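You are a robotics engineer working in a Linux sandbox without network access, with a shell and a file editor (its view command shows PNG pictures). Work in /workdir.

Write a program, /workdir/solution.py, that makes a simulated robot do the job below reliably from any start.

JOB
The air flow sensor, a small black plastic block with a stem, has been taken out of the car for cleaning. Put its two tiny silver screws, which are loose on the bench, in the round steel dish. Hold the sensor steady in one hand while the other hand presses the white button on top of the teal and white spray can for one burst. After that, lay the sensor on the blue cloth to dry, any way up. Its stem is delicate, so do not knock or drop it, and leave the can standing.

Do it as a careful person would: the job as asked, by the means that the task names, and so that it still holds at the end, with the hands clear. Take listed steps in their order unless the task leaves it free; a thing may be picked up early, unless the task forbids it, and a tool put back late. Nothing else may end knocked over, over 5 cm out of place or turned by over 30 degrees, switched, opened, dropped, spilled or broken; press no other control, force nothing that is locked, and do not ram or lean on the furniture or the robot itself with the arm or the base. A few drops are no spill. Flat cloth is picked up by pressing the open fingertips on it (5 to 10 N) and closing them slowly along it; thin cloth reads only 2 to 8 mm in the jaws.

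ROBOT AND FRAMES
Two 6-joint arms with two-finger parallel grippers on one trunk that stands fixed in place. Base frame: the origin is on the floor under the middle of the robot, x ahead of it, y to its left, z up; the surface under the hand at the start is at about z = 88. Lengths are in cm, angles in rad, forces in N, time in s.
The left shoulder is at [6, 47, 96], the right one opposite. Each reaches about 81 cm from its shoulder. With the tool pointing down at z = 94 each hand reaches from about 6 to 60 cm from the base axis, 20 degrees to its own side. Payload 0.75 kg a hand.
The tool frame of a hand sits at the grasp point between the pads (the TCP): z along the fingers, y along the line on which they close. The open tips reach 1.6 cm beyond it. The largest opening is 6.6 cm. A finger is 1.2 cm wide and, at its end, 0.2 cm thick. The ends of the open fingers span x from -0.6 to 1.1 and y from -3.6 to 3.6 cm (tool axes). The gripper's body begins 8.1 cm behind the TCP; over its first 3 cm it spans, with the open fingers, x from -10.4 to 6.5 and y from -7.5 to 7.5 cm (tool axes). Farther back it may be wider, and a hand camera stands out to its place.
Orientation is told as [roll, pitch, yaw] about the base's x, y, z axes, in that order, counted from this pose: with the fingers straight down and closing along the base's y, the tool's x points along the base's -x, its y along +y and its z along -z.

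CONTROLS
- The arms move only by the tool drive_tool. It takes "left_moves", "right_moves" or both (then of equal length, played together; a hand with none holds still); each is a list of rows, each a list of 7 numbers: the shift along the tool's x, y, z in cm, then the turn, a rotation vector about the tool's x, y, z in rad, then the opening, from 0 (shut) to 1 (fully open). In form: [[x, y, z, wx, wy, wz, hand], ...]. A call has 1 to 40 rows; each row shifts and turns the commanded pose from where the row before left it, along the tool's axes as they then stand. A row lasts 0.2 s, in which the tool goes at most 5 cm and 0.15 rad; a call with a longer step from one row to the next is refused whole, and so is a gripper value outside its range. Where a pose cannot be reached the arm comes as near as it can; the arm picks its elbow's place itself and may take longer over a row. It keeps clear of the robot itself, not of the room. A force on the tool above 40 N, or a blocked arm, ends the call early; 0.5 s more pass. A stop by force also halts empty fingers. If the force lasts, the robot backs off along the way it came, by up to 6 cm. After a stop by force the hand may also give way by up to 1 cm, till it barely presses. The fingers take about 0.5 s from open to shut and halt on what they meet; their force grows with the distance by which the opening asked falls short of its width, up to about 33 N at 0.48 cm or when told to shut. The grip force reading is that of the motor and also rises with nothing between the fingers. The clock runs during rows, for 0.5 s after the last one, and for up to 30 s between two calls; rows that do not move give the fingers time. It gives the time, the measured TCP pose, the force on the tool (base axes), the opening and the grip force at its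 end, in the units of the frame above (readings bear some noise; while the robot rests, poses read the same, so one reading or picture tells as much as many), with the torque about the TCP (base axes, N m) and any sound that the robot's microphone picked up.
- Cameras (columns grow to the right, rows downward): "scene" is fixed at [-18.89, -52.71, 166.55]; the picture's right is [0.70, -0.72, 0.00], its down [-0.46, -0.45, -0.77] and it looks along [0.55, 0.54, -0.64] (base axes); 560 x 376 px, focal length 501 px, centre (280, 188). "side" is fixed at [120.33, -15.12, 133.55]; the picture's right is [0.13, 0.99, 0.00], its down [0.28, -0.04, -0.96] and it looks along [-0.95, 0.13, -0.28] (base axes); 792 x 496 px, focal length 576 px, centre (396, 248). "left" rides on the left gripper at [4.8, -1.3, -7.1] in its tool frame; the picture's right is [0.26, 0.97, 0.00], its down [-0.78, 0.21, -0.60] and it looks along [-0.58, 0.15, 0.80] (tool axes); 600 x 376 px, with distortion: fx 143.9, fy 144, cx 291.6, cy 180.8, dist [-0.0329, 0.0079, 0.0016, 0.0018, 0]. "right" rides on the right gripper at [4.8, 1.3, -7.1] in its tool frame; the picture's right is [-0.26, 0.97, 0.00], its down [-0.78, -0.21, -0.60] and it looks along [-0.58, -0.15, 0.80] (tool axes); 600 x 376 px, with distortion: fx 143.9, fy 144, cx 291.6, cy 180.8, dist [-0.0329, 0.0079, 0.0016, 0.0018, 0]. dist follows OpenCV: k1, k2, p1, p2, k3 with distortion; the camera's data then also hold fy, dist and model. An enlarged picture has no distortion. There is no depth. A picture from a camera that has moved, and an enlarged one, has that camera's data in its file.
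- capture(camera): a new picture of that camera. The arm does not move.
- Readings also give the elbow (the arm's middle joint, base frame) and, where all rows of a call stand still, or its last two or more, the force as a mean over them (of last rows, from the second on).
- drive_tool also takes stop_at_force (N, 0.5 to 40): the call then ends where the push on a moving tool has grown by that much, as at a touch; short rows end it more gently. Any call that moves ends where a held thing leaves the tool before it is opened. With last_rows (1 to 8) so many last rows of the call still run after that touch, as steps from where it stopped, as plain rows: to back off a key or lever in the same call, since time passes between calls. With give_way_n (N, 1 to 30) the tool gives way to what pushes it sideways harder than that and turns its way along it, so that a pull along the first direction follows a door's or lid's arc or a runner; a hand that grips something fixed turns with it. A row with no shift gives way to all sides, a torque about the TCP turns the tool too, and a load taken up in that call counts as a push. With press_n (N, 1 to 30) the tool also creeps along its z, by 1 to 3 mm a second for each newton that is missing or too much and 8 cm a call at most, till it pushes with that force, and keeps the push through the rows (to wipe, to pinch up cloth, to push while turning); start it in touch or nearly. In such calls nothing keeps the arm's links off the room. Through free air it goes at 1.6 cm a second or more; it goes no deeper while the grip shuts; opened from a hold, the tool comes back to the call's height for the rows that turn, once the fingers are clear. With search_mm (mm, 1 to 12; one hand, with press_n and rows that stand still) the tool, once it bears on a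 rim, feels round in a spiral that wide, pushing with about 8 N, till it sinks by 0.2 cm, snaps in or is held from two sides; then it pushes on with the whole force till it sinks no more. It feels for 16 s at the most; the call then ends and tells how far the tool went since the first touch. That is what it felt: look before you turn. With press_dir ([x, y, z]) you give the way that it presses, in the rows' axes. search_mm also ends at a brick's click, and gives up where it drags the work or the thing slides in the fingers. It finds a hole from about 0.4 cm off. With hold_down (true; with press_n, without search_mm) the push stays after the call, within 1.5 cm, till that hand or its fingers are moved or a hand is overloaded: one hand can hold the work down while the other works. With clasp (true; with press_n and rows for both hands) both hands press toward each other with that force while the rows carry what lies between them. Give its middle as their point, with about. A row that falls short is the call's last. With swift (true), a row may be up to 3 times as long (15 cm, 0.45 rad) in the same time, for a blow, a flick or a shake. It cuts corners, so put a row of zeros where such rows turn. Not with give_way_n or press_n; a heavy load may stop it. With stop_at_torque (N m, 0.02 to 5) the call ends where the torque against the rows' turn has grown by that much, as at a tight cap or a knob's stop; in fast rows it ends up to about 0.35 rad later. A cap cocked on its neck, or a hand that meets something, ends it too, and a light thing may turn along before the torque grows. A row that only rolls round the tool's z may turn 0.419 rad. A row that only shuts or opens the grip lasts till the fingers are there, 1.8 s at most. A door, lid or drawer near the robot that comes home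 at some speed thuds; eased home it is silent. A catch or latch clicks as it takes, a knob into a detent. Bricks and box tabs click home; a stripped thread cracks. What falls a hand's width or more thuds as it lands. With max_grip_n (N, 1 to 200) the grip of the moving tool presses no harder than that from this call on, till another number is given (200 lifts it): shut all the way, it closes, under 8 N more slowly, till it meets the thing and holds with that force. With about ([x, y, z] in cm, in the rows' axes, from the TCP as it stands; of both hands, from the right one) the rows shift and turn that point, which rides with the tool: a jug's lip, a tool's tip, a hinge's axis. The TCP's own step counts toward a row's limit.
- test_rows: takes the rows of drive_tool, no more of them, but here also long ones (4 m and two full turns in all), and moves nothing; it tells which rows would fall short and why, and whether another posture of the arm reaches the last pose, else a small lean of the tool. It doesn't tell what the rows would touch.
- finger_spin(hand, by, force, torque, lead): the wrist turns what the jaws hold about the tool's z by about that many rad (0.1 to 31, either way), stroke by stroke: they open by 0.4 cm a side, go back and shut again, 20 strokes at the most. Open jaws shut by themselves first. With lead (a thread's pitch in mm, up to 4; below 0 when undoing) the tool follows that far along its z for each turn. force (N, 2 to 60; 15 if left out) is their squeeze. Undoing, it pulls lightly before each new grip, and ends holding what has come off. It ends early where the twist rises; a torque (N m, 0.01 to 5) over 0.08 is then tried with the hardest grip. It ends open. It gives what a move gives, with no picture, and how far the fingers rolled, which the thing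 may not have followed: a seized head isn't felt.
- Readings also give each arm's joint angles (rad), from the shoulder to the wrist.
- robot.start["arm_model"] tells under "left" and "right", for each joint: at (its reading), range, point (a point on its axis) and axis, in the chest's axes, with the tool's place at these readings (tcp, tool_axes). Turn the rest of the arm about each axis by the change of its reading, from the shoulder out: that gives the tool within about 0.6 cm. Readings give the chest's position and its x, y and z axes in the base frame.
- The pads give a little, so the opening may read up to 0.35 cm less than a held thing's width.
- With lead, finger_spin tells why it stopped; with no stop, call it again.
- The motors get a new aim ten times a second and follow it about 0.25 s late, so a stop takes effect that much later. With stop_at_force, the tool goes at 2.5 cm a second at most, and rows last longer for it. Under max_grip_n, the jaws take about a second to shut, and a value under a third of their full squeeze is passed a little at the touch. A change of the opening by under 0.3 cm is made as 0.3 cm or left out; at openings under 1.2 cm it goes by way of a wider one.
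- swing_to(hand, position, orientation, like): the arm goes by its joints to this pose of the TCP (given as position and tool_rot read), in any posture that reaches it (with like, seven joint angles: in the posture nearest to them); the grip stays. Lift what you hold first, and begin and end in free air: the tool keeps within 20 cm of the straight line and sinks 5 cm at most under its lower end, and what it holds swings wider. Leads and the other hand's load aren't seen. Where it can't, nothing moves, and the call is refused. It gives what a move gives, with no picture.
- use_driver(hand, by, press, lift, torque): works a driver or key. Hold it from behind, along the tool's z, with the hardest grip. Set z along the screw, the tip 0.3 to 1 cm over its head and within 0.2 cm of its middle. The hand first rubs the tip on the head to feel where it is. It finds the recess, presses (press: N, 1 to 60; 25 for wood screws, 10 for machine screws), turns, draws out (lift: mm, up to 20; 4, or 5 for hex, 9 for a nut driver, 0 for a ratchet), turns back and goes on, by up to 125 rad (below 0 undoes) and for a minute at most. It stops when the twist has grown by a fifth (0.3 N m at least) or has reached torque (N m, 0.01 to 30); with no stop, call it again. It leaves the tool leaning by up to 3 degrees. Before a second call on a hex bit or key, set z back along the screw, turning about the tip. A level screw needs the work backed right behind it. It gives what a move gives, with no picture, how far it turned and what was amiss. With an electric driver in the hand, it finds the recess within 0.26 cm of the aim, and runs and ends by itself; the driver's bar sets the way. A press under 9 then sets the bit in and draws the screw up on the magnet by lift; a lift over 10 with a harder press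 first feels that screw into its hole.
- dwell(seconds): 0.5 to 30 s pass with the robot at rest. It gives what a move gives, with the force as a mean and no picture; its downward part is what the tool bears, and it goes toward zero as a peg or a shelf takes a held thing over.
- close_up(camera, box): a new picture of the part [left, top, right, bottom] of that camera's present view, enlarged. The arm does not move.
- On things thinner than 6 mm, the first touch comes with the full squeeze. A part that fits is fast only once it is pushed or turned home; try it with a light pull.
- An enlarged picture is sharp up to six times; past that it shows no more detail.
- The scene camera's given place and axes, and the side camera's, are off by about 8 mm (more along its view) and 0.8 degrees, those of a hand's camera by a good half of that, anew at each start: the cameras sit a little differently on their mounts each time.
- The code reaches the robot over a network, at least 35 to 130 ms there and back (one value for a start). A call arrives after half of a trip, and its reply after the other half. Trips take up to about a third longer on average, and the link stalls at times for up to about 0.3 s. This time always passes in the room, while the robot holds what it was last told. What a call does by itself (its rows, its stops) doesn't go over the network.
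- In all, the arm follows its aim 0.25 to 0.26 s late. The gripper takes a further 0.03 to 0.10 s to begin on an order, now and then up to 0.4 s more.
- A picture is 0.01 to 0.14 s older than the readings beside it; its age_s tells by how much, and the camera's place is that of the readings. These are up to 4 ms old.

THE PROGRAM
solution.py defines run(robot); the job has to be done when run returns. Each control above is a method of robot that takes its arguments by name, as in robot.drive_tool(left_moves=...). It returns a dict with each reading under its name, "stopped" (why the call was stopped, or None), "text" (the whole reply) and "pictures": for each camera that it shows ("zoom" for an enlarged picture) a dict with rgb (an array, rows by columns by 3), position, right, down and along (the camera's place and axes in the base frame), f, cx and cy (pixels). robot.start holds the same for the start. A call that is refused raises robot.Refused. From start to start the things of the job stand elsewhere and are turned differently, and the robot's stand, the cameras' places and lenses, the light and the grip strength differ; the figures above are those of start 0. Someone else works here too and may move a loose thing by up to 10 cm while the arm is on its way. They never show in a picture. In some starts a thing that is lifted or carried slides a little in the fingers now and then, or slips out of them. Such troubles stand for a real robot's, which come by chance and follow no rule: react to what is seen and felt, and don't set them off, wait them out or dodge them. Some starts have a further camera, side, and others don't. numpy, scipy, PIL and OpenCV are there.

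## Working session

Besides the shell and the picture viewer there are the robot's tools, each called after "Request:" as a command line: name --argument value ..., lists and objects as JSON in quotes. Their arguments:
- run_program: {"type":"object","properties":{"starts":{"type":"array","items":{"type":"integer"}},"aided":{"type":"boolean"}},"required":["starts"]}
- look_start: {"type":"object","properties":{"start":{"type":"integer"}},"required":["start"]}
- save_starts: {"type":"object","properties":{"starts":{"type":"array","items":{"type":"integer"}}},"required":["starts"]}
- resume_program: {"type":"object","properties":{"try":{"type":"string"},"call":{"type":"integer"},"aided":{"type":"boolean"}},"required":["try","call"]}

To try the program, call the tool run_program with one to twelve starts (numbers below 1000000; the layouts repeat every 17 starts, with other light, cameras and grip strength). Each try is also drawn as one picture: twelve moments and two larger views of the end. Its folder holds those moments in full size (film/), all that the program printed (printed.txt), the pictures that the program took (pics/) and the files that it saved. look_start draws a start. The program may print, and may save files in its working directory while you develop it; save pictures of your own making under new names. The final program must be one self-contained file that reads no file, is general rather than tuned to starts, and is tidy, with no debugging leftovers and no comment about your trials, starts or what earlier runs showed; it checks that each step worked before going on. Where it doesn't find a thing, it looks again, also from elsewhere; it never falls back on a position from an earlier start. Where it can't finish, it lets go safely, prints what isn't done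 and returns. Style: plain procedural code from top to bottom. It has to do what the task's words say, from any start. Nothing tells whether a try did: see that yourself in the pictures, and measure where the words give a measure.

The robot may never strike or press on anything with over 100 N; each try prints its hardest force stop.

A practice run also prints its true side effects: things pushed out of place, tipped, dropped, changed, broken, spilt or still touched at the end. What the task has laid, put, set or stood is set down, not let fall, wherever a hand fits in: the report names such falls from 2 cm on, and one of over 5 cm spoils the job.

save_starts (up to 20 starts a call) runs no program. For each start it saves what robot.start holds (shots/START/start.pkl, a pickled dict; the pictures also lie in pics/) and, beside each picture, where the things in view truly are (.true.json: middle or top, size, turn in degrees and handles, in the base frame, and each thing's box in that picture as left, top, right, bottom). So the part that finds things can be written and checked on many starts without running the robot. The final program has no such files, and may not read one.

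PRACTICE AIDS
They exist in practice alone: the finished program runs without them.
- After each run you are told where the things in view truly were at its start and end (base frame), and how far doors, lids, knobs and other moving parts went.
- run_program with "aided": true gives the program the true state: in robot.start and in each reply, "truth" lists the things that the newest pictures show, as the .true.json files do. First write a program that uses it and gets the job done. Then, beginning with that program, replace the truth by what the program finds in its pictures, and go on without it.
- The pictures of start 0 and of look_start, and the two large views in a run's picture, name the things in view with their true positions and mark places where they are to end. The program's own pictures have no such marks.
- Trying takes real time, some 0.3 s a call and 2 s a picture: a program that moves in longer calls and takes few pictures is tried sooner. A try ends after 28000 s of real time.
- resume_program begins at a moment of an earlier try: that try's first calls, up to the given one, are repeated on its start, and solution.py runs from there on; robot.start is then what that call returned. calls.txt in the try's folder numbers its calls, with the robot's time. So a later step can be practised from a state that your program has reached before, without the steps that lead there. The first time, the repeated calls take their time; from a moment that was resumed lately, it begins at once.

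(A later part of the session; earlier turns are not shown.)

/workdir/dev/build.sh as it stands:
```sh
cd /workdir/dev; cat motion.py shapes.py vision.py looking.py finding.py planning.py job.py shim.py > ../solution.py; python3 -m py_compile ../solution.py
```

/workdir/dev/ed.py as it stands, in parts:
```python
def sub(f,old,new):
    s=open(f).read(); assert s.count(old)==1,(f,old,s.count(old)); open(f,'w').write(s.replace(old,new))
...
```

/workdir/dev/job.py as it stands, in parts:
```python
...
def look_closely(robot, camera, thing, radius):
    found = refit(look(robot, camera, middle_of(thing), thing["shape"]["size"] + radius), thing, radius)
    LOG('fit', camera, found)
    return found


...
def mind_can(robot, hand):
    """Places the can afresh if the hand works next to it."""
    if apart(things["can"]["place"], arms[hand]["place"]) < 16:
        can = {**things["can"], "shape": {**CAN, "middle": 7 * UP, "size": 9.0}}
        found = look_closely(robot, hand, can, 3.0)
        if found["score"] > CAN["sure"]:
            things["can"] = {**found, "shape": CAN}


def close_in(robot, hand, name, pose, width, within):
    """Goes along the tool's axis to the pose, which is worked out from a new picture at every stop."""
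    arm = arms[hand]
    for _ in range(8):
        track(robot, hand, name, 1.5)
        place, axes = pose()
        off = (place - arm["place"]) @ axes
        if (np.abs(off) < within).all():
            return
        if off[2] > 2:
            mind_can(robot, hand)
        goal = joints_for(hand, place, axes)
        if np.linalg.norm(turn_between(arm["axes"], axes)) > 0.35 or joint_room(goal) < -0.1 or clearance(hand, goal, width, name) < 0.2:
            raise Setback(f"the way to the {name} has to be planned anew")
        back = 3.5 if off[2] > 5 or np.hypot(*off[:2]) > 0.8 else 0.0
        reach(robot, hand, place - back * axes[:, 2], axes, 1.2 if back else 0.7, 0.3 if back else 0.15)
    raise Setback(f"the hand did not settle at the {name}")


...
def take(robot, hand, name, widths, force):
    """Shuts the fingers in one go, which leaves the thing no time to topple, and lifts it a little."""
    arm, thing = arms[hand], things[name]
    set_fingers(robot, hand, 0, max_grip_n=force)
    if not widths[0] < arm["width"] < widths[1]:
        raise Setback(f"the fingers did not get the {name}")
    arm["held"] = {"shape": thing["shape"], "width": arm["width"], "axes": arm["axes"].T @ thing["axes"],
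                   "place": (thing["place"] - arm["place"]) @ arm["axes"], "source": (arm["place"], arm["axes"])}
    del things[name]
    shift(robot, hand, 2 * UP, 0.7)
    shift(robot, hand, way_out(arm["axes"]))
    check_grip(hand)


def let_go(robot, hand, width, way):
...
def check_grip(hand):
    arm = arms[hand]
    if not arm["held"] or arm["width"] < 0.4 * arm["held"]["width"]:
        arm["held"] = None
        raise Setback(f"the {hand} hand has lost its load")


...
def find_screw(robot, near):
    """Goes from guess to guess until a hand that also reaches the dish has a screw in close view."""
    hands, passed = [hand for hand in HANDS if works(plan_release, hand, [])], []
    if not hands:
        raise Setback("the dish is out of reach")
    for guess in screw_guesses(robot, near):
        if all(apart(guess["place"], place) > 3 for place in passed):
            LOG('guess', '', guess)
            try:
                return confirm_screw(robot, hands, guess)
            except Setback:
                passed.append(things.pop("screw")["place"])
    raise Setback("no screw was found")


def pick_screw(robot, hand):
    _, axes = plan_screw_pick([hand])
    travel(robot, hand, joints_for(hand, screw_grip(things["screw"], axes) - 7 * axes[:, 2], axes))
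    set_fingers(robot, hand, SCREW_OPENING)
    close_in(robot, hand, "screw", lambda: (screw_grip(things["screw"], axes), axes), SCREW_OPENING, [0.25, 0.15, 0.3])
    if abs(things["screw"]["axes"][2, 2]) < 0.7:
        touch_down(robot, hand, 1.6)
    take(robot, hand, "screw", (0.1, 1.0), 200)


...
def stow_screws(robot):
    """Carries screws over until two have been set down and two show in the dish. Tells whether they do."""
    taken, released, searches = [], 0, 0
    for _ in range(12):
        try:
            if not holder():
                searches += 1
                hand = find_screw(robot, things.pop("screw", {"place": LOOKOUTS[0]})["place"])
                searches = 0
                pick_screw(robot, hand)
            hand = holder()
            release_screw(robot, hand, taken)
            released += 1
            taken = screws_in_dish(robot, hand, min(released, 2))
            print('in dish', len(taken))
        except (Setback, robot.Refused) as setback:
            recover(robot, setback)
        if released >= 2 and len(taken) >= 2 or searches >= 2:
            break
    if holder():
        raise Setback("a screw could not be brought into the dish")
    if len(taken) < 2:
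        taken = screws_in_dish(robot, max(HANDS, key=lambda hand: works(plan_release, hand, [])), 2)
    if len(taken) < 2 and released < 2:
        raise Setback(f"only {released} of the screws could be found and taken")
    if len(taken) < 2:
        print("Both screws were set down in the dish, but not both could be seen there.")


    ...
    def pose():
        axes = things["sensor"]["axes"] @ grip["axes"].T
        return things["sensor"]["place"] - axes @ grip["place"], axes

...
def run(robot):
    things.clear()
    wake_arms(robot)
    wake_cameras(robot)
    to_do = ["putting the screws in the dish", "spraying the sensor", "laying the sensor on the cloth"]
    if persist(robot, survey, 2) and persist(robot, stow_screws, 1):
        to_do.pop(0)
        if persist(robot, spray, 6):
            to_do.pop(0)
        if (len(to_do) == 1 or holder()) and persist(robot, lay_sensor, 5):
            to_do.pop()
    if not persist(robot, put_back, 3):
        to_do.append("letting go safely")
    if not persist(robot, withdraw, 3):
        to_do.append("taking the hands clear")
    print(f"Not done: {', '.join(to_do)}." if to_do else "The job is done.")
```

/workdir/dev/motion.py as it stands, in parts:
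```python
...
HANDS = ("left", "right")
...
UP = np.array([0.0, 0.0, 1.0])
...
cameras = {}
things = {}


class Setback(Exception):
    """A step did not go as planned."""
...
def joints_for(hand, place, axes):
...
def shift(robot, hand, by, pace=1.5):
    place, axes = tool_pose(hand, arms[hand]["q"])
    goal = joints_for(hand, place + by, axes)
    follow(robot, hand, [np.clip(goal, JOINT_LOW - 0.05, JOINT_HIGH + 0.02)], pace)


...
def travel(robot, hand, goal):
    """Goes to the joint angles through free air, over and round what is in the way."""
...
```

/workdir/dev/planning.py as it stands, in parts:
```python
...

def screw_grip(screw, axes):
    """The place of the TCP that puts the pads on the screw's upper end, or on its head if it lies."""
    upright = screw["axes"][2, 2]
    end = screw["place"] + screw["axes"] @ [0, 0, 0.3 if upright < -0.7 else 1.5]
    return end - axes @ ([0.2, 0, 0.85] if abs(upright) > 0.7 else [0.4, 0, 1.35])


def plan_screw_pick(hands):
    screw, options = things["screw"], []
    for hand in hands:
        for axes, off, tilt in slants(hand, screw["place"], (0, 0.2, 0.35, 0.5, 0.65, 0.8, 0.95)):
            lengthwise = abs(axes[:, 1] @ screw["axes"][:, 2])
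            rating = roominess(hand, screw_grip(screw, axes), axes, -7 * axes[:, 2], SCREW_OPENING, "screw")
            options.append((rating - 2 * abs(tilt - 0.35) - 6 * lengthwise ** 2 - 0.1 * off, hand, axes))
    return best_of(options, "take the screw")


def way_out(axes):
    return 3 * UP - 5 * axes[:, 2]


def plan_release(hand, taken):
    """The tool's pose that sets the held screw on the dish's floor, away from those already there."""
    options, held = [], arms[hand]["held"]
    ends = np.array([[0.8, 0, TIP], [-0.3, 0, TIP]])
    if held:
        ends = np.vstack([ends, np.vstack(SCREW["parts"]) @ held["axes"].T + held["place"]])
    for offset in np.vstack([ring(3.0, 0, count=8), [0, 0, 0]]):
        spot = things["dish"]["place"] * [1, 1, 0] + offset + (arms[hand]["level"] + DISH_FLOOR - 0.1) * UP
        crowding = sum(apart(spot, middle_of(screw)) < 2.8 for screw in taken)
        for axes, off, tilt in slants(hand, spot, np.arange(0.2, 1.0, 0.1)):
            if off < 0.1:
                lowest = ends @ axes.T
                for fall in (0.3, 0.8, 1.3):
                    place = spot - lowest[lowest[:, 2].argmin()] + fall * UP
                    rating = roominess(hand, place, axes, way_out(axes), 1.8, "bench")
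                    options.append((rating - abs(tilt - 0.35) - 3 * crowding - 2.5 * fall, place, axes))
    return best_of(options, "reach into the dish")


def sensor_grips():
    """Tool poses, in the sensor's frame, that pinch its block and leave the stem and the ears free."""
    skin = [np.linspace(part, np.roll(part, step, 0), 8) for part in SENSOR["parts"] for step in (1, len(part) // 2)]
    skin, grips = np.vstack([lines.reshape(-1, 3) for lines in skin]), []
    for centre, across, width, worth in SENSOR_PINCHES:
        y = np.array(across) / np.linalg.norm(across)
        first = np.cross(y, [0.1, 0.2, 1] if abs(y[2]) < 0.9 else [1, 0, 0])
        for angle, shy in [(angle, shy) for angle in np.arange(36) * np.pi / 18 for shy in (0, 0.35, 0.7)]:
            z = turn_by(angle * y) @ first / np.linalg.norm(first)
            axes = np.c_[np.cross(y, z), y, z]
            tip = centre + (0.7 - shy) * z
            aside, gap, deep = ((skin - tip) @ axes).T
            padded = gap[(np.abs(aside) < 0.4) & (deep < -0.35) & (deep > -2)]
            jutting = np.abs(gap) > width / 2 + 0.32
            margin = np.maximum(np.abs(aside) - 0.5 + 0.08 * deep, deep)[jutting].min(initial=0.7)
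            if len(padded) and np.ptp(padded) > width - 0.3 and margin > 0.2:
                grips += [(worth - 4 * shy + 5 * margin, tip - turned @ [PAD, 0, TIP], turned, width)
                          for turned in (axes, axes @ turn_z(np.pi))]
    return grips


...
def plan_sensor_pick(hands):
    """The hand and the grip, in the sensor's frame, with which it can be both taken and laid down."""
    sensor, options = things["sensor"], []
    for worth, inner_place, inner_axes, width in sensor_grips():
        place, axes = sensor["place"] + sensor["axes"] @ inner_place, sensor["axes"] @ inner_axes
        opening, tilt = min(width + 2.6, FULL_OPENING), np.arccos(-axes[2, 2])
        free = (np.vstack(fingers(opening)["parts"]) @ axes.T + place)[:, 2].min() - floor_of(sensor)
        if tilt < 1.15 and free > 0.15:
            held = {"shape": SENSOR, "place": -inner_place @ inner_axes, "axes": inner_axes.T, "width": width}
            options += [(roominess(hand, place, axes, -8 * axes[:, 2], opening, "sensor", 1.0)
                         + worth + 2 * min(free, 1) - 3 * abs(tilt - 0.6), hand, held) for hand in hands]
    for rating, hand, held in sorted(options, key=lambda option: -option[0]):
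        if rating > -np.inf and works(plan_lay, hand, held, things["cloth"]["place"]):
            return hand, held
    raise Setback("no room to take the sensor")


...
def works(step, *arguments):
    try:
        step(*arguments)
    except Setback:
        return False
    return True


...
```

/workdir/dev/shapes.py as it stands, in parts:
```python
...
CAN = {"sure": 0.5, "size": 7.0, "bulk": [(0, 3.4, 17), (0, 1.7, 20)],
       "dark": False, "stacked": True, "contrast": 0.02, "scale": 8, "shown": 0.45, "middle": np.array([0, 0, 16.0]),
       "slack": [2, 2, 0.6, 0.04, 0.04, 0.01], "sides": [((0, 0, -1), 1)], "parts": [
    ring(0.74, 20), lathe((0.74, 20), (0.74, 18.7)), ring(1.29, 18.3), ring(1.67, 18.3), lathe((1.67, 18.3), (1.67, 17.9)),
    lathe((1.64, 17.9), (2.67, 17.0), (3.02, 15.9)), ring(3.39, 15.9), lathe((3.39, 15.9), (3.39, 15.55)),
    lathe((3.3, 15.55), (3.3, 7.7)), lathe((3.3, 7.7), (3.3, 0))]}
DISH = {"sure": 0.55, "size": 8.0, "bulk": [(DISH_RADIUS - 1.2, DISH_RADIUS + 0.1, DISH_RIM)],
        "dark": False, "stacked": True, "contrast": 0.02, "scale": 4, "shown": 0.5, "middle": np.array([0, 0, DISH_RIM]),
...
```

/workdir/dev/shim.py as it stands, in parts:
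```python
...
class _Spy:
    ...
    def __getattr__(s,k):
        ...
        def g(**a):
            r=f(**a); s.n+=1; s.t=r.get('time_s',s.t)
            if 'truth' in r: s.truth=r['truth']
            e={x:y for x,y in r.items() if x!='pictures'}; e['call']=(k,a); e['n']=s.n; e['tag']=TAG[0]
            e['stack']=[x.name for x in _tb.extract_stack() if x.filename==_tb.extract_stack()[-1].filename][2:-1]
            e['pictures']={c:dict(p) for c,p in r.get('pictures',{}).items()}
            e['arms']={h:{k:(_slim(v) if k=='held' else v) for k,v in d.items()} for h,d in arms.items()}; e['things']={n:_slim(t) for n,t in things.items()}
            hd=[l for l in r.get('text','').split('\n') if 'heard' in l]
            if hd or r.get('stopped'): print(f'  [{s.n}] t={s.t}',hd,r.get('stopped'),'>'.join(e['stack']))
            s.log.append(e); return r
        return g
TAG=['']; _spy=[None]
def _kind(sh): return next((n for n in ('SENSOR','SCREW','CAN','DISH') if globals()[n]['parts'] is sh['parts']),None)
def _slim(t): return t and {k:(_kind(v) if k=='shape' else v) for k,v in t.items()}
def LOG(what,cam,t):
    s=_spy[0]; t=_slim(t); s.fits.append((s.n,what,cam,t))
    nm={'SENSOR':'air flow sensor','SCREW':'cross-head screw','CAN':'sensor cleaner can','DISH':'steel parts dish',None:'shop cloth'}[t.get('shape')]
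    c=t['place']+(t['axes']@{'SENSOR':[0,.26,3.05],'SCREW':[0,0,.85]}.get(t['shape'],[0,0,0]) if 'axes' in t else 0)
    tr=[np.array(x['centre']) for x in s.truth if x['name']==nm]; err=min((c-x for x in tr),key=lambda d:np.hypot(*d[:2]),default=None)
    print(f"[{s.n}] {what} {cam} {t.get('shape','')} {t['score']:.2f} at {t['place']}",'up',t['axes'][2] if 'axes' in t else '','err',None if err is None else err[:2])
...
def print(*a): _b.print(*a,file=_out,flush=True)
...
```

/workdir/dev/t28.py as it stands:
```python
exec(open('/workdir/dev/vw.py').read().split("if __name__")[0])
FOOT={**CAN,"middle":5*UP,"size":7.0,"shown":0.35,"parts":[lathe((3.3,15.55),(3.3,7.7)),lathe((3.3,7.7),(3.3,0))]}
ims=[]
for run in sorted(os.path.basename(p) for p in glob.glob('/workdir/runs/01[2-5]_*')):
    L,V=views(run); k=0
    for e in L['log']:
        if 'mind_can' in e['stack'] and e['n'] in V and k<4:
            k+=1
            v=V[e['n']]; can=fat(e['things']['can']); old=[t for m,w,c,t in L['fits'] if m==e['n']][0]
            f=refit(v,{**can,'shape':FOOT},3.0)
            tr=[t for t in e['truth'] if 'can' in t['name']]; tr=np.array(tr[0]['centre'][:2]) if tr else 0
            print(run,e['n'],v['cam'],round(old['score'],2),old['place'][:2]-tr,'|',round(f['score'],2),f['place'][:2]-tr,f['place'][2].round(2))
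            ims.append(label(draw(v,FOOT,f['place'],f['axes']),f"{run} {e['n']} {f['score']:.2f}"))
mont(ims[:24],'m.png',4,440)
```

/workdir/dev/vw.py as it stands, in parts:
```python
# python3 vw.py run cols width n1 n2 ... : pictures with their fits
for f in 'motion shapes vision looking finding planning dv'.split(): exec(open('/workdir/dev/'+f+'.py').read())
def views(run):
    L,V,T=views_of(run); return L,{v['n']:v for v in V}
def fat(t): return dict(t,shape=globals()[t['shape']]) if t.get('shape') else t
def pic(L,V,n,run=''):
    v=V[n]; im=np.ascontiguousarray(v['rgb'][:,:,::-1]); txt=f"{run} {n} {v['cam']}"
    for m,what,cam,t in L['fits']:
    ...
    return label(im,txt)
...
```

View /workdir/dev/m.png

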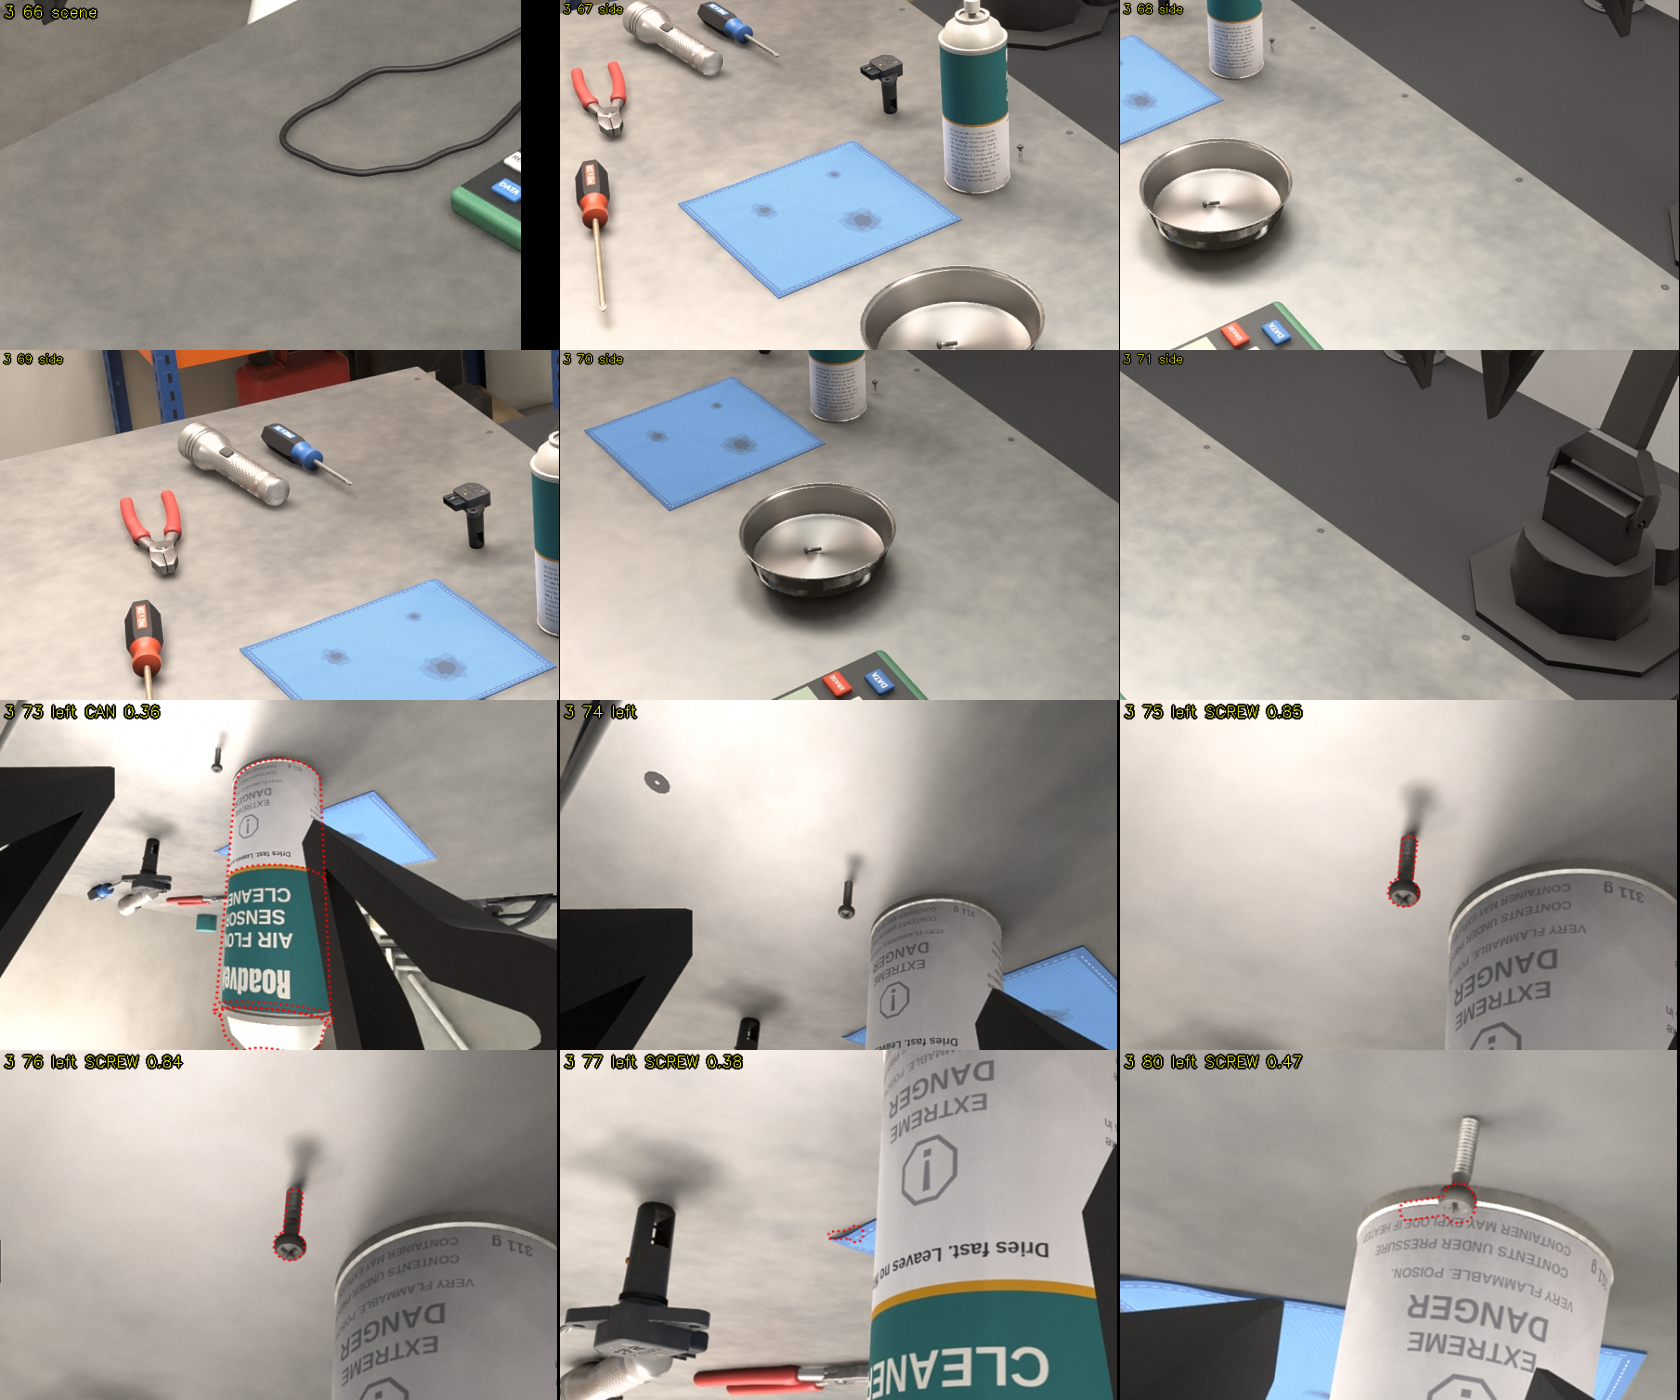

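```bash
cd /workdir/dev; sed -i "s#runs/01\[2-5\]_\*#runs/01[35]_*#; s/k<4/k<3/" t28.py; python3 t28.py
```

```text
013_start0 72 left 0.03 [ 1.13 -1.62] | 0.11 [-1.39  1.  ] 87.63
013_start0 110 right 0.18 [-0.36  0.27] | 0.42 [-0.33  1.52] 87.56
013_start8 86 left 0.13 [ -2.19 -10.78] | 0.42 [-0.42 -3.09] 86.0
013_start8 89 left 0.05 [ 1.21 -1.92] | 0.32 [-0.61 -3.18] 86.72
015_start0 35 left 0.18 [ 1.71 -1.42] | 0.32 [0.4  0.19] 88.42
015_start0 81 left 0.07 [0.5  0.07] | 0.22 [0.53 0.08] 87.85
015_start0 84 left 0.03 [-0.42  5.62] | 0.08 [0.12 6.97] 87.79
015_start2 82 left 0.3 [-0.32 -0.45] | 0.73 [ 0.1  -1.05] 88.64
015_start2 88 left 0.2 [  2.49 -14.86] | 0.5 [ 0.68 -0.94] 89.09
015_start2 91 left 0.03 [-0.42  1.3 ] | 0.19 [0.46 0.71] 88.23
015_start3 73 left 0.36 [-0.44  0.33] | 0.52 [-0.27  0.6 ] 88.2
015_start3 99 left 0.35 [-0.42  0.31] | 0.69 [-0.4   0.33] 88.17
015_start3 107 left 0.31 [-0.06  0.95] | 0.68 [-0.02  0.95] 87.65
015_start5 27 left 0.64 [ 0.03 -2.66] | 0.76 [-0.19 -2.39] 87.93
015_start5 34 left 0.39 [-0.27 -2.66] | 0.81 [-0.27 -2.66] 88.14
015_start5 37 left 0.27 [-0.5  -2.19] | 0.72 [-0.5  -2.19] 88.3
```

View /workdir/dev/m.png

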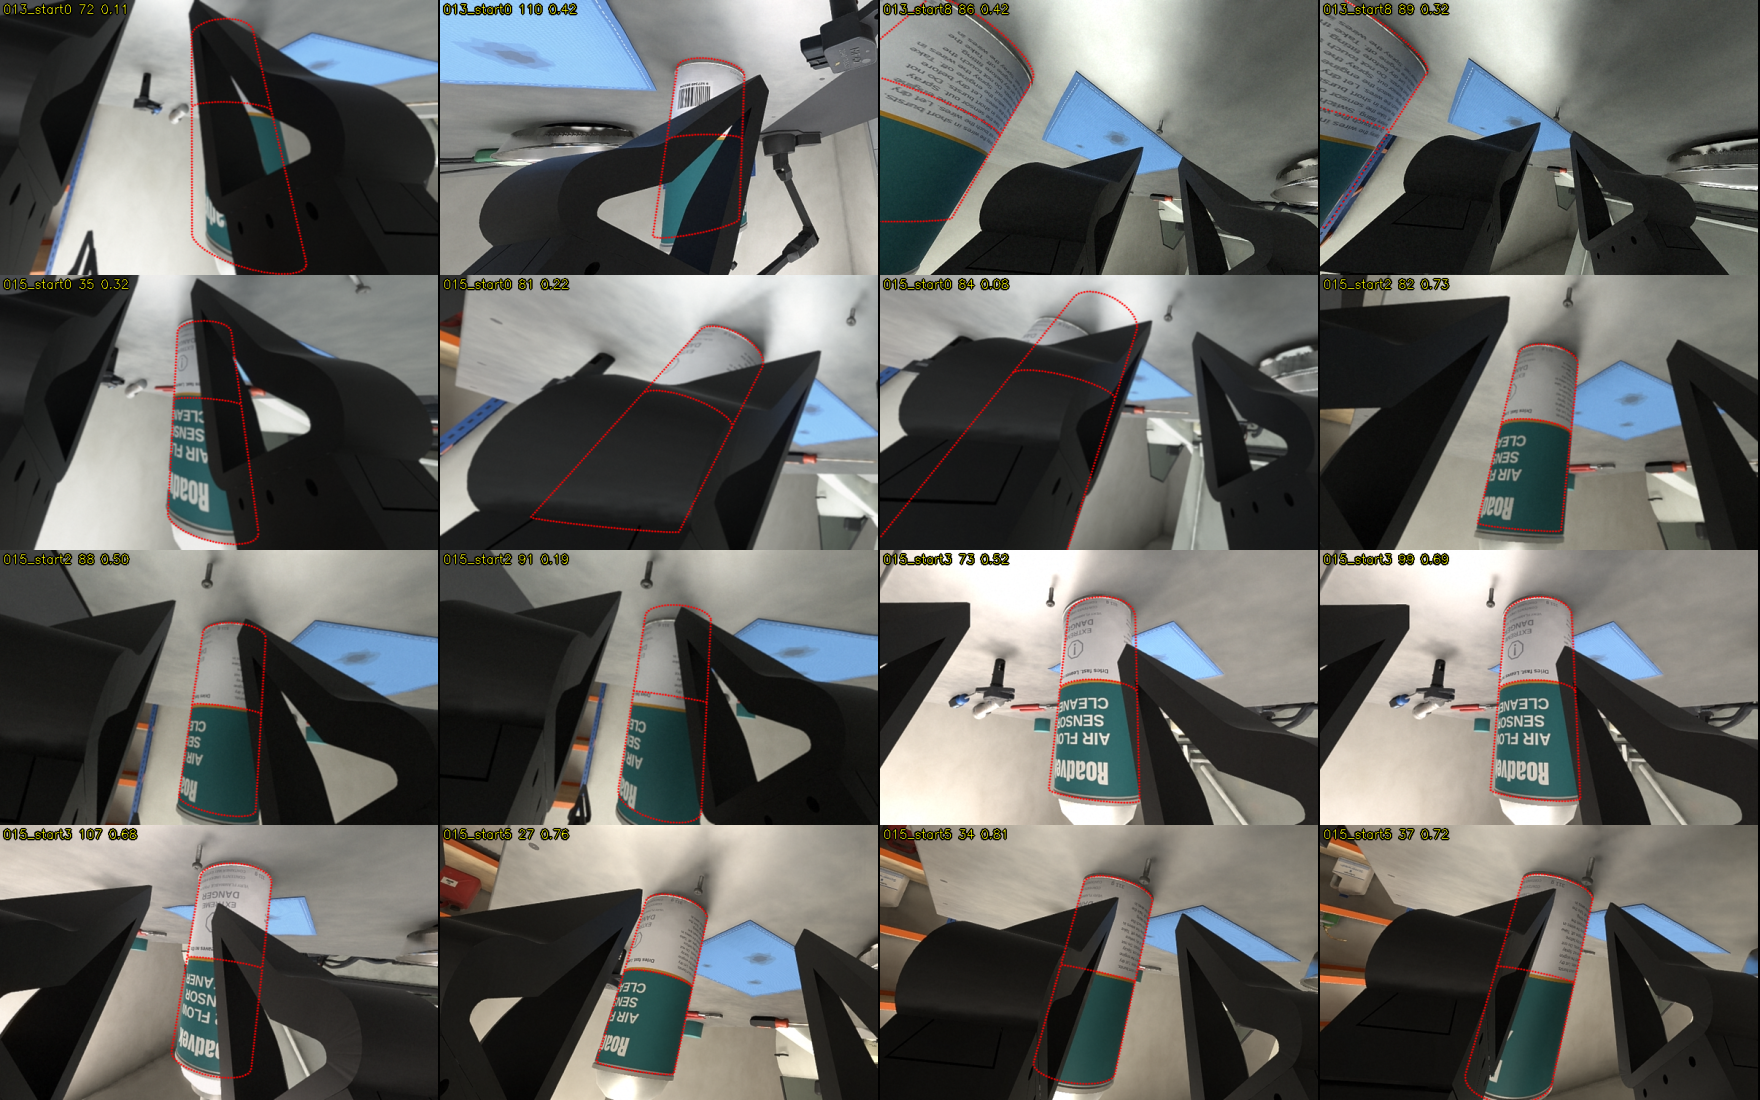

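```bash
cd /workdir/dev; cat ed.py; python3 - <<'E'
from ed import *
sub('shapes.py','DISH = {"sure"','CAN_BODY = {**CAN, "size": 9.0, "shown": 0.35, "middle": 6 * UP, "parts": CAN["parts"][-2:]}\nDISH = {"sure"')
sub('job.py','''        can = {**things["can"], "shape": {**CAN, "middle": 7 * UP, "size": 9.0}}
        found = look_closely(robot, hand, can, 3.0)
''','''        found = look_closely(robot, hand, {**things["can"], "shape": CAN_BODY}, 3.0)
''')
sub('motion.py','things = {}\n','things = {}\ntried = []\n')
sub('planning.py','def screw_grip(','''def staleness(axes):
    """How much the tool's axes are like those of grips that have come to nothing."""
    return sum(8 * np.exp(-np.sum((axes - other) ** 2) / 0.1) for other in tried)


def screw_grip(''')
sub('planning.py','- 6 * lengthwise ** 2 - 0.1 * off,','- 6 * lengthwise ** 2 - 0.1 * off - staleness(axes),')
sub('planning.py','- 3 * abs(tilt - 0.6), hand, held)','- 3 * abs(tilt - 0.6) - staleness(axes), hand, held)')
sub('planning.py','def plan_release(hand, taken):','def plan_release(hand, taken, falls=(0.3, 0.8, 1.3, 1.7, 2.4, 3.2)):')
sub('planning.py','for fall in (0.3, 0.8, 1.3):','for fall in falls:')
sub('planning.py','- 3 * crowding - 2.5 * fall,','- 3 * crowding - 2.5 * fall - 10 * max(0, fall - 1.3),')
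sub('job.py','''    hands, passed = [hand for hand in HANDS if works(plan_release, hand, [])], []
''','''    hands, passed = dish_hands(), []
''')
sub('job.py','''    if not hands:
        raise Setback("the dish is out of reach")
''','')
sub('planning.py','def sensor_grips(','''def dish_hands():
    """The hands that get nearest to the dish's floor."""
    for fall in (1.3, 2.4, 3.2):
        hands = [hand for hand in HANDS if works(plan_release, hand, [], [fall])]
        if hands:
            return hands
    raise Setback("the dish is out of reach")


def sensor_grips(''')
sub('job.py','max(HANDS, key=lambda hand: works(plan_release, hand, []))','dish_hands()[0]')
sub('job.py','''    _, axes = plan_screw_pick([hand])
''','''    _, axes = plan_screw_pick([hand])
    tried.append(axes)
''')
sub('job.py','''    place, axes = pose()
    travel(robot, hand, joints_for(hand, place - 8''','''    place, axes = pose()
    tried.append(axes)
    travel(robot, hand, joints_for(hand, place - 8''')
sub('job.py','''    shift(robot, hand, way_out(arm["axes"]))
    check_grip(hand)
''','''    shift(robot, hand, way_out(arm["axes"]))
    check_grip(hand)
    tried.clear()
''')
sub('job.py','    things.clear()\n','    things.clear()\n    tried.clear()\n')
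sub('shim.py',"def _kind(sh): return next((n for n in ('SENSOR','SCREW','CAN','DISH') if globals()[n]['parts'] is sh['parts']),None)","def _kind(sh): return next((n for n in ('SENSOR','SCREW','CAN','DISH','CAN_BODY') if globals()[n]['parts'] is sh['parts']),None)")
sub('shim.py',"'CAN':'sensor cleaner can',","'CAN':'sensor cleaner can','CAN_BODY':'sensor cleaner can',")
sub('shim.py',"""            s.log.append(e); return r""","""            if hd and 'click' in hd[0]:
                T={t['name']:np.array(t['centre']) for t in s.truth}
                if 'air flow sensor' in T and 'sensor cleaner can' in T: print('off',(T['air flow sensor']-T['sensor cleaner can']-[0,0,9.3]).round(1))
            s.log.append(e); return r""")
E
sh build.sh; python3 -c "import ast;ast.parse(open('/workdir/solution.py').read())"
```

```text
def sub(f,old,new):
    s=open(f).read(); assert s.count(old)==1,(f,old,s.count(old)); open(f,'w').write(s.replace(old,new))
def fn(f,name,new):
    import re
    s=open(f).read(); a=s.index('def '+name+'('); m=re.search(r'\n\n\n(?=\S)',s[a:]); b=a+m.start()+1 if m else len(s)
    if not new: s=s[:a]+s[b+2:]
    else: s=s[:a]+new.strip('\n')+'\n'+s[b:]
    open(f,'w').write(s)
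```

Request:
run_program --starts '[3,5,6,7,9,10]' --aided true

```text
start 3: the program ran to its end; ended at 488 s after 278 calls; force stops 0; side effects: none; picture: runs/016_start3/film.png
truly, at the start (base frame, cm): cross-head screw middle [31.4, -8.8, 88.9], turned 77.0 degrees; steel parts dish middle [53.1, 15.9, 90.1], turned 108.0 degrees; cross-head screw middle [30.7, 9.1, 88.9], turned -122.0 degrees; air flow sensor middle [38.1, -25.6, 91.0], turned -86.0 degrees; spray button middle [37.0, -8.0, 107.3], slid to -0.0 (shut 0.0, open 0.3); shop cloth middle [53.0, -11.0, 88.1], its own corners [[42.1, -2.2, 88.1], [44.3, -21.9, 88.1], [64.0, -19.9, 88.3], [61.9, 0.0, 88.1]], 100% lying open; cross-head screwdriver middle [44.8, -51.8, 89.3], turned -82.0 degrees; torch middle [52.6, -53.0, 90.2], turned -78.0 degrees; data key middle [58.1, 35.0, 90.7], slid to -0.0 (shut 0.0, open 0.2); read key middle [61.1, 36.7, 90.7], slid to -0.0 (shut 0.0, open 0.2); erase key middle [61.1, 33.3, 90.7], slid to -0.0 (shut 0.0, open 0.2); fault code reader middle [62.3, 35.0, 89.1], turned -90.0 degrees; sensor cleaner can middle [37.0, -8.0, 97.1], turned -90.0 degrees; pliers middle [64.4, -45.0, 88.8], turned 80.0 degrees
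truly, at the end (base frame, cm): cross-head screw middle [56.3, 14.1, 89.7], turned 50.0 degrees; steel parts dish middle [53.1, 15.9, 90.1], turned 108.0 degrees; cross-head screw middle [53.4, 15.0, 89.7], turned -120.0 degrees; air flow sensor middle [52.4, -10.6, 89.6], turned 156.0 degrees; spray button middle [37.0, -8.0, 107.3], slid to -0.0 (shut 0.0, open 0.3); shop cloth middle [52.9, -11.0, 88.1], its own corners [[42.0, -2.1, 88.1], [44.1, -21.9, 88.1], [63.8, -19.8, 88.3], [61.8, 0.0, 88.1]], 100% lying open; cross-head screwdriver middle [44.8, -51.8, 89.3], turned -82.0 degrees; torch middle [52.6, -53.0, 90.2], turned -78.0 degrees; data key middle [58.1, 35.0, 90.7], slid to -0.0 (shut 0.0, open 0.2); read key middle [61.1, 36.7, 90.7], slid to -0.0 (shut 0.0, open 0.2); erase key middle [61.1, 33.3, 90.7], slid to -0.0 (shut 0.0, open 0.2); fault code reader middle [62.3, 35.0, 89.1], turned -90.0 degrees; sensor cleaner can middle [37.0, -8.0, 97.1], turned -90.0 degrees; pliers middle [64.4, -45.0, 88.8], turned 80.0 degrees
truly, parts that move: spray button slides from 0 (shut) to 3 (open) mm: -0 at the start, -0 to 2.2 on the way, -0 at the end; data key slides from 0 (shut) to 2 (open) mm: -0 at the start, -0 to -0 on the way, -0 at the end; read key slides from 0 (shut) to 2 (open) mm: -0 at the start, -0 to -0 on the way, -0 at the end; erase key slides from 0 (shut) to 2 (open) mm: -0 at the start, -0 to -0 on the way, -0 at the end

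start 5: the program ran to its end; ended at 388 s after 244 calls; force stops 1, the hardest at 40 N; side effects: none; picture: runs/016_start5/film.png
truly, at the start (base frame, cm): cross-head screw middle [31.1, -3.5, 88.9], turned -3.0 degrees; steel parts dish middle [61.3, -0.6, 90.1], turned 19.0 degrees; cross-head screw middle [39.9, -11.4, 88.9], turned 166.0 degrees; air flow sensor middle [43.3, -35.3, 91.0], turned 127.0 degrees; spray button middle [42.0, -18.0, 107.3], slid to -0.0 (shut 0.0, open 0.3); shop cloth middle [58.0, -21.0, 88.1], its own corners [[47.1, -12.2, 88.1], [49.3, -31.9, 88.1], [69.0, -29.9, 88.3], [66.9, -10.0, 88.1]], 100% lying open; sensor cleaner can middle [42.0, -18.0, 97.1], turned -90.0 degrees
truly, at the end (base frame, cm): cross-head screw middle [61.4, -0.1, 89.7], turned 40.0 degrees; steel parts dish middle [61.3, -0.6, 90.1], turned 19.0 degrees; cross-head screw middle [59.7, 0.6, 89.7], turned -159.0 degrees; air flow sensor middle [57.0, -22.2, 89.6], turned -164.0 degrees; spray button middle [42.0, -18.0, 107.3], slid to -0.0 (shut 0.0, open 0.3); shop cloth middle [58.0, -21.0, 88.1], its own corners [[47.1, -12.1, 88.1], [49.2, -31.9, 88.1], [69.0, -29.9, 88.3], [66.9, -10.0, 88.1]], 100% lying open; sensor cleaner can middle [42.0, -18.0, 97.1], turned -90.0 degrees
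truly, parts that move: spray button slides from 0 (shut) to 3 (open) mm: -0 at the start, -0 to -0 on the way, -0 at the end; data key slides from 0 (shut) to 2 (open) mm: -0 at the start, -0 to -0 on the way, -0 at the end; erase key slides from 0 (shut) to 2 (open) mm: -0 at the start, -0 to -0 on the way, -0 at the end; read key slides from 0 (shut) to 2 (open) mm: -0 at the start, -0 to -0 on the way, -0 at the end

start 6: the program ran to its end; ended at 323 s after 191 calls; force stops 0; side effects: none; picture: runs/016_start6/film.png
truly, at the start (base frame, cm): cross-head screw middle [35.5, -8.3, 88.9], turned 55.0 degrees; steel parts dish middle [54.5, 8.7, 90.1], turned 164.0 degrees; cross-head screw middle [32.1, 0.7, 88.9], turned -151.0 degrees; air flow sensor middle [46.9, -37.8, 91.0], turned -35.0 degrees; spray button middle [42.0, -13.0, 107.3], slid to -0.0 (shut 0.0, open 0.3); shop cloth middle [58.0, -16.0, 88.1], its own corners [[47.1, -7.2, 88.1], [49.3, -26.9, 88.1], [69.0, -24.9, 88.3], [66.9, -5.0, 88.1]], 100% lying open; cross-head screwdriver middle [53.1, -56.8, 89.3], turned -82.0 degrees; sensor cleaner can middle [42.0, -13.0, 97.1], turned -90.0 degrees; torch middle [60.9, -58.0, 90.2], turned -78.0 degrees; data key middle [63.1, 30.0, 90.7], slid to -0.0 (shut 0.0, open 0.2)
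truly, at the end (base frame, cm): cross-head screw middle [57.7, 6.7, 89.7], turned -90.0 degrees; steel parts dish middle [54.5, 8.7, 90.1], turned 164.0 degrees; cross-head screw middle [55.8, 5.9, 89.7], turned -78.0 degrees; air flow sensor middle [58.2, -15.0, 89.6], turned -161.0 degrees; spray button middle [42.0, -13.0, 107.3], slid to -0.0 (shut 0.0, open 0.3); shop cloth middle [58.0, -16.0, 88.1], its own corners [[47.1, -7.2, 88.1], [49.3, -26.9, 88.1], [69.0, -24.9, 88.3], [66.9, -5.0, 88.1]], 100% lying open; cross-head screwdriver middle [53.1, -56.8, 89.3], turned -82.0 degrees; sensor cleaner can middle [42.0, -13.0, 97.1], turned -90.0 degrees; torch middle [60.9, -58.0, 90.2], turned -78.0 degrees
truly, parts that move: spray button slides from 0 (shut) to 3 (open) mm: -0 at the start, -0 to 2 on the way, -0 at the end; data key slides from 0 (shut) to 2 (open) mm: -0 at the start, -0 to -0 on the way, -0 at the end; erase key slides from 0 (shut) to 2 (open) mm: -0 at the start, -0 to -0 on the way, -0 at the end; read key slides from 0 (shut) to 2 (open) mm: -0 at the start, -0 to -0 on the way, -0 at the end

start 7: the program ran to its end; ended at 292 s after 148 calls; force stops 0; side effects: none; picture: runs/016_start7/film.png
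truly, at the start (base frame, cm): cross-head screw middle [34.8, -3.0, 88.9], turned 84.0 degrees; steel parts dish middle [51.7, 7.8, 90.1], turned -120.0 degrees; cross-head screw middle [29.7, 0.5, 88.9], turned 131.0 degrees; air flow sensor middle [33.9, -37.9, 91.0], turned 50.0 degrees; spray button middle [37.0, -13.0, 107.3], slid to -0.0 (shut 0.0, open 0.3); shop cloth middle [53.0, -16.0, 88.1], its own corners [[42.1, -7.2, 88.1], [44.3, -26.9, 88.1], [64.0, -24.9, 88.3], [61.9, -5.0, 88.1]], 100% lying open; cross-head screwdriver middle [43.3, -56.8, 89.3], turned -82.0 degrees; torch middle [51.1, -58.0, 90.2], turned -78.0 degrees; sensor cleaner can middle [37.0, -13.0, 97.1], turned -90.0 degrees; data key middle [58.1, 30.0, 90.7], slid to -0.0 (shut 0.0, open 0.2); read key middle [61.1, 31.7, 90.7], slid to -0.0 (shut 0.0, open 0.2); pliers middle [62.9, -50.0, 88.8], turned 80.0 degrees; erase key middle [61.1, 28.3, 90.7], slid to -0.0 (shut 0.0, open 0.2); fault code reader middle [62.3, 30.0, 89.1], turned -90.0 degrees
truly, at the end (base frame, cm): cross-head screw middle [52.7, 8.1, 89.7], turned 84.0 degrees; steel parts dish middle [51.7, 7.8, 90.1], turned -120.0 degrees; cross-head screw middle [51.7, 6.0, 89.7], turned -166.0 degrees; air flow sensor middle [33.9, -37.9, 91.0], turned 50.0 degrees; spray button middle [37.0, -13.0, 107.3], slid to -0.0 (shut 0.0, open 0.3); shop cloth middle [53.0, -16.0, 88.1], its own corners [[42.1, -7.2, 88.1], [44.3, -26.9, 88.1], [64.0, -24.9, 88.3], [61.9, -5.0, 88.1]], 100% lying open; cross-head screwdriver middle [43.3, -56.8, 89.3], turned -82.0 degrees; torch middle [51.1, -58.0, 90.2], turned -78.0 degrees; sensor cleaner can middle [37.0, -13.0, 97.1], turned -90.0 degrees; data key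 middle [58.1, 30.0, 90.7], slid to -0.0 (shut 0.0, open 0.2); pliers middle [62.9, -50.0, 88.8], turned 80.0 degrees; read key middle [61.1, 31.7, 90.7], slid to -0.0 (shut 0.0, open 0.2); erase key middle [61.1, 28.3, 90.7], slid to -0.0 (shut 0.0, open 0.2)
truly, parts that move: spray button slides from 0 (shut) to 3 (open) mm: -0 at the start, -0 to -0 on the way, -0 at the end; data key slides from 0 (shut) to 2 (open) mm: -0 at the start, -0 to -0 on the way, -0 at the end; read key slides from 0 (shut) to 2 (open) mm: -0 at the start, -0 to -0 on the way, -0 at the end; erase key slides from 0 (shut) to 2 (open) mm: -0 at the start, -0 to -0 on the way, -0 at the end

start 9: the program ran to its end; ended at 313 s after 190 calls; force stops 0; side effects: airflow sensor is still touched; picture: runs/016_start9/film.png
truly, at the start (base frame, cm): cross-head screw middle [33.1, -1.1, 88.9], turned 6.0 degrees; steel parts dish middle [53.4, 4.7, 90.1], turned 171.0 degrees; cross-head screw middle [37.4, -8.0, 88.9], turned -96.0 degrees; air flow sensor middle [39.9, -45.2, 91.0], turned 134.0 degrees; spray button middle [37.0, -18.0, 107.3], slid to -0.0 (shut 0.0, open 0.3); shop cloth middle [53.0, -21.0, 88.1], its own corners [[42.1, -12.2, 88.1], [44.3, -31.9, 88.1], [64.0, -29.9, 88.3], [61.9, -10.0, 88.1]], 100% lying open; sensor cleaner can middle [37.0, -18.0, 97.1], turned -90.0 degrees; cross-head screwdriver middle [50.5, -61.8, 89.3], turned -82.0 degrees; torch middle [58.3, -63.0, 90.2], turned -78.0 degrees; data key middle [58.1, 25.0, 90.7], slid to -0.0 (shut 0.0, open 0.2); read key middle [61.1, 26.7, 90.7], slid to -0.0 (shut 0.0, open 0.2)
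truly, at the end (base frame, cm): cross-head screw middle [53.1, 5.7, 89.7], turned 16.0 degrees; steel parts dish middle [53.4, 4.7, 90.1], turned 171.0 degrees; cross-head screw middle [56.0, 3.5, 89.7], turned -61.0 degrees; air flow sensor middle [28.7, -47.6, 117.5], turned 174.0 degrees; spray button middle [37.0, -18.0, 107.3], slid to -0.0 (shut 0.0, open 0.3); shop cloth middle [53.0, -21.0, 88.1], its own corners [[42.1, -12.2, 88.1], [44.3, -31.9, 88.1], [64.0, -29.9, 88.3], [61.9, -10.0, 88.1]], 100% lying open; sensor cleaner can middle [37.0, -18.0, 97.1], turned -90.0 degrees; cross-head screwdriver middle [50.5, -61.8, 89.3], turned -82.0 degrees; torch middle [58.3, -63.0, 90.2], turned -78.0 degrees; data key middle [58.1, 25.0, 90.7], slid to -0.0 (shut 0.0, open 0.2)
truly, parts that move: spray button slides from 0 (shut) to 3 (open) mm: -0 at the start, -0 to 1.9 on the way, -0 at the end; data key slides from 0 (shut) to 2 (open) mm: -0 at the start, -0 to -0 on the way, -0 at the end; read key slides from 0 (shut) to 2 (open) mm: -0 at the start, -0 to -0 on the way, -0 at the end; erase key slides from 0 (shut) to 2 (open) mm: -0 at the start, -0 to -0 on the way, -0 at the end

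start 10: the program ran to its end; ended at 2041 s after 964 calls; force stops 0; side effects: none; picture: runs/016_start10/film.png
truly, at the start (base frame, cm): cross-head screw middle [38.2, 38.4, 88.9], turned 92.0 degrees; steel parts dish middle [56.7, 41.3, 90.1], turned -119.0 degrees; cross-head screw middle [43.3, 27.9, 88.9], turned -44.0 degrees; air flow sensor middle [28.9, -8.5, 91.0], turned -42.0 degrees; spray button middle [37.0, 17.0, 107.3], slid to -0.0 (shut 0.0, open 0.3); shop cloth middle [53.0, 14.0, 88.1], its own corners [[42.1, 22.8, 88.1], [44.3, 3.1, 88.1], [64.0, 5.1, 88.3], [61.9, 25.0, 88.1]], 100% lying open; sensor cleaner can middle [37.0, 17.0, 97.1], turned -90.0 degrees; cross-head screwdriver middle [48.6, -26.8, 89.3], turned -82.0 degrees; torch middle [56.4, -28.0, 90.2], turned -78.0 degrees
truly, at the end (base frame, cm): cross-head screw middle [57.1, 41.4, 89.9], turned -87.0 degrees; steel parts dish middle [56.7, 41.3, 90.1], turned -119.0 degrees; cross-head screw middle [57.5, 41.7, 89.7], turned -116.0 degrees; air flow sensor middle [27.5, -5.9, 89.5], turned -85.0 degrees; spray button middle [37.0, 17.0, 107.3], slid to -0.0 (shut 0.0, open 0.3); shop cloth middle [53.0, 14.0, 88.1], its own corners [[42.1, 22.8, 88.1], [44.3, 3.1, 88.1], [64.0, 5.1, 88.3], [61.9, 25.0, 88.1]], 100% lying open; sensor cleaner can middle [37.0, 17.0, 97.1], turned -90.0 degrees; cross-head screwdriver middle [48.6, -26.8, 89.3], turned -82.0 degrees; torch middle [56.4, -28.0, 90.2], turned -78.0 degrees
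truly, parts that move: spray button slides from 0 (shut) to 3 (open) mm: -0 at the start, -0 to 3 on the way, -0 at the end; data key slides from 0 (shut) to 2 (open) mm: -0 at the start, -0 to -0 on the way, -0 at the end; erase key slides from 0 (shut) to 2 (open) mm: -0 at the start, -0 to -0 on the way, -0 at the end; read key slides from 0 (shut) to 2 (open) mm: -0 at the start, -0 to -0 on the way, -0 at the end
```

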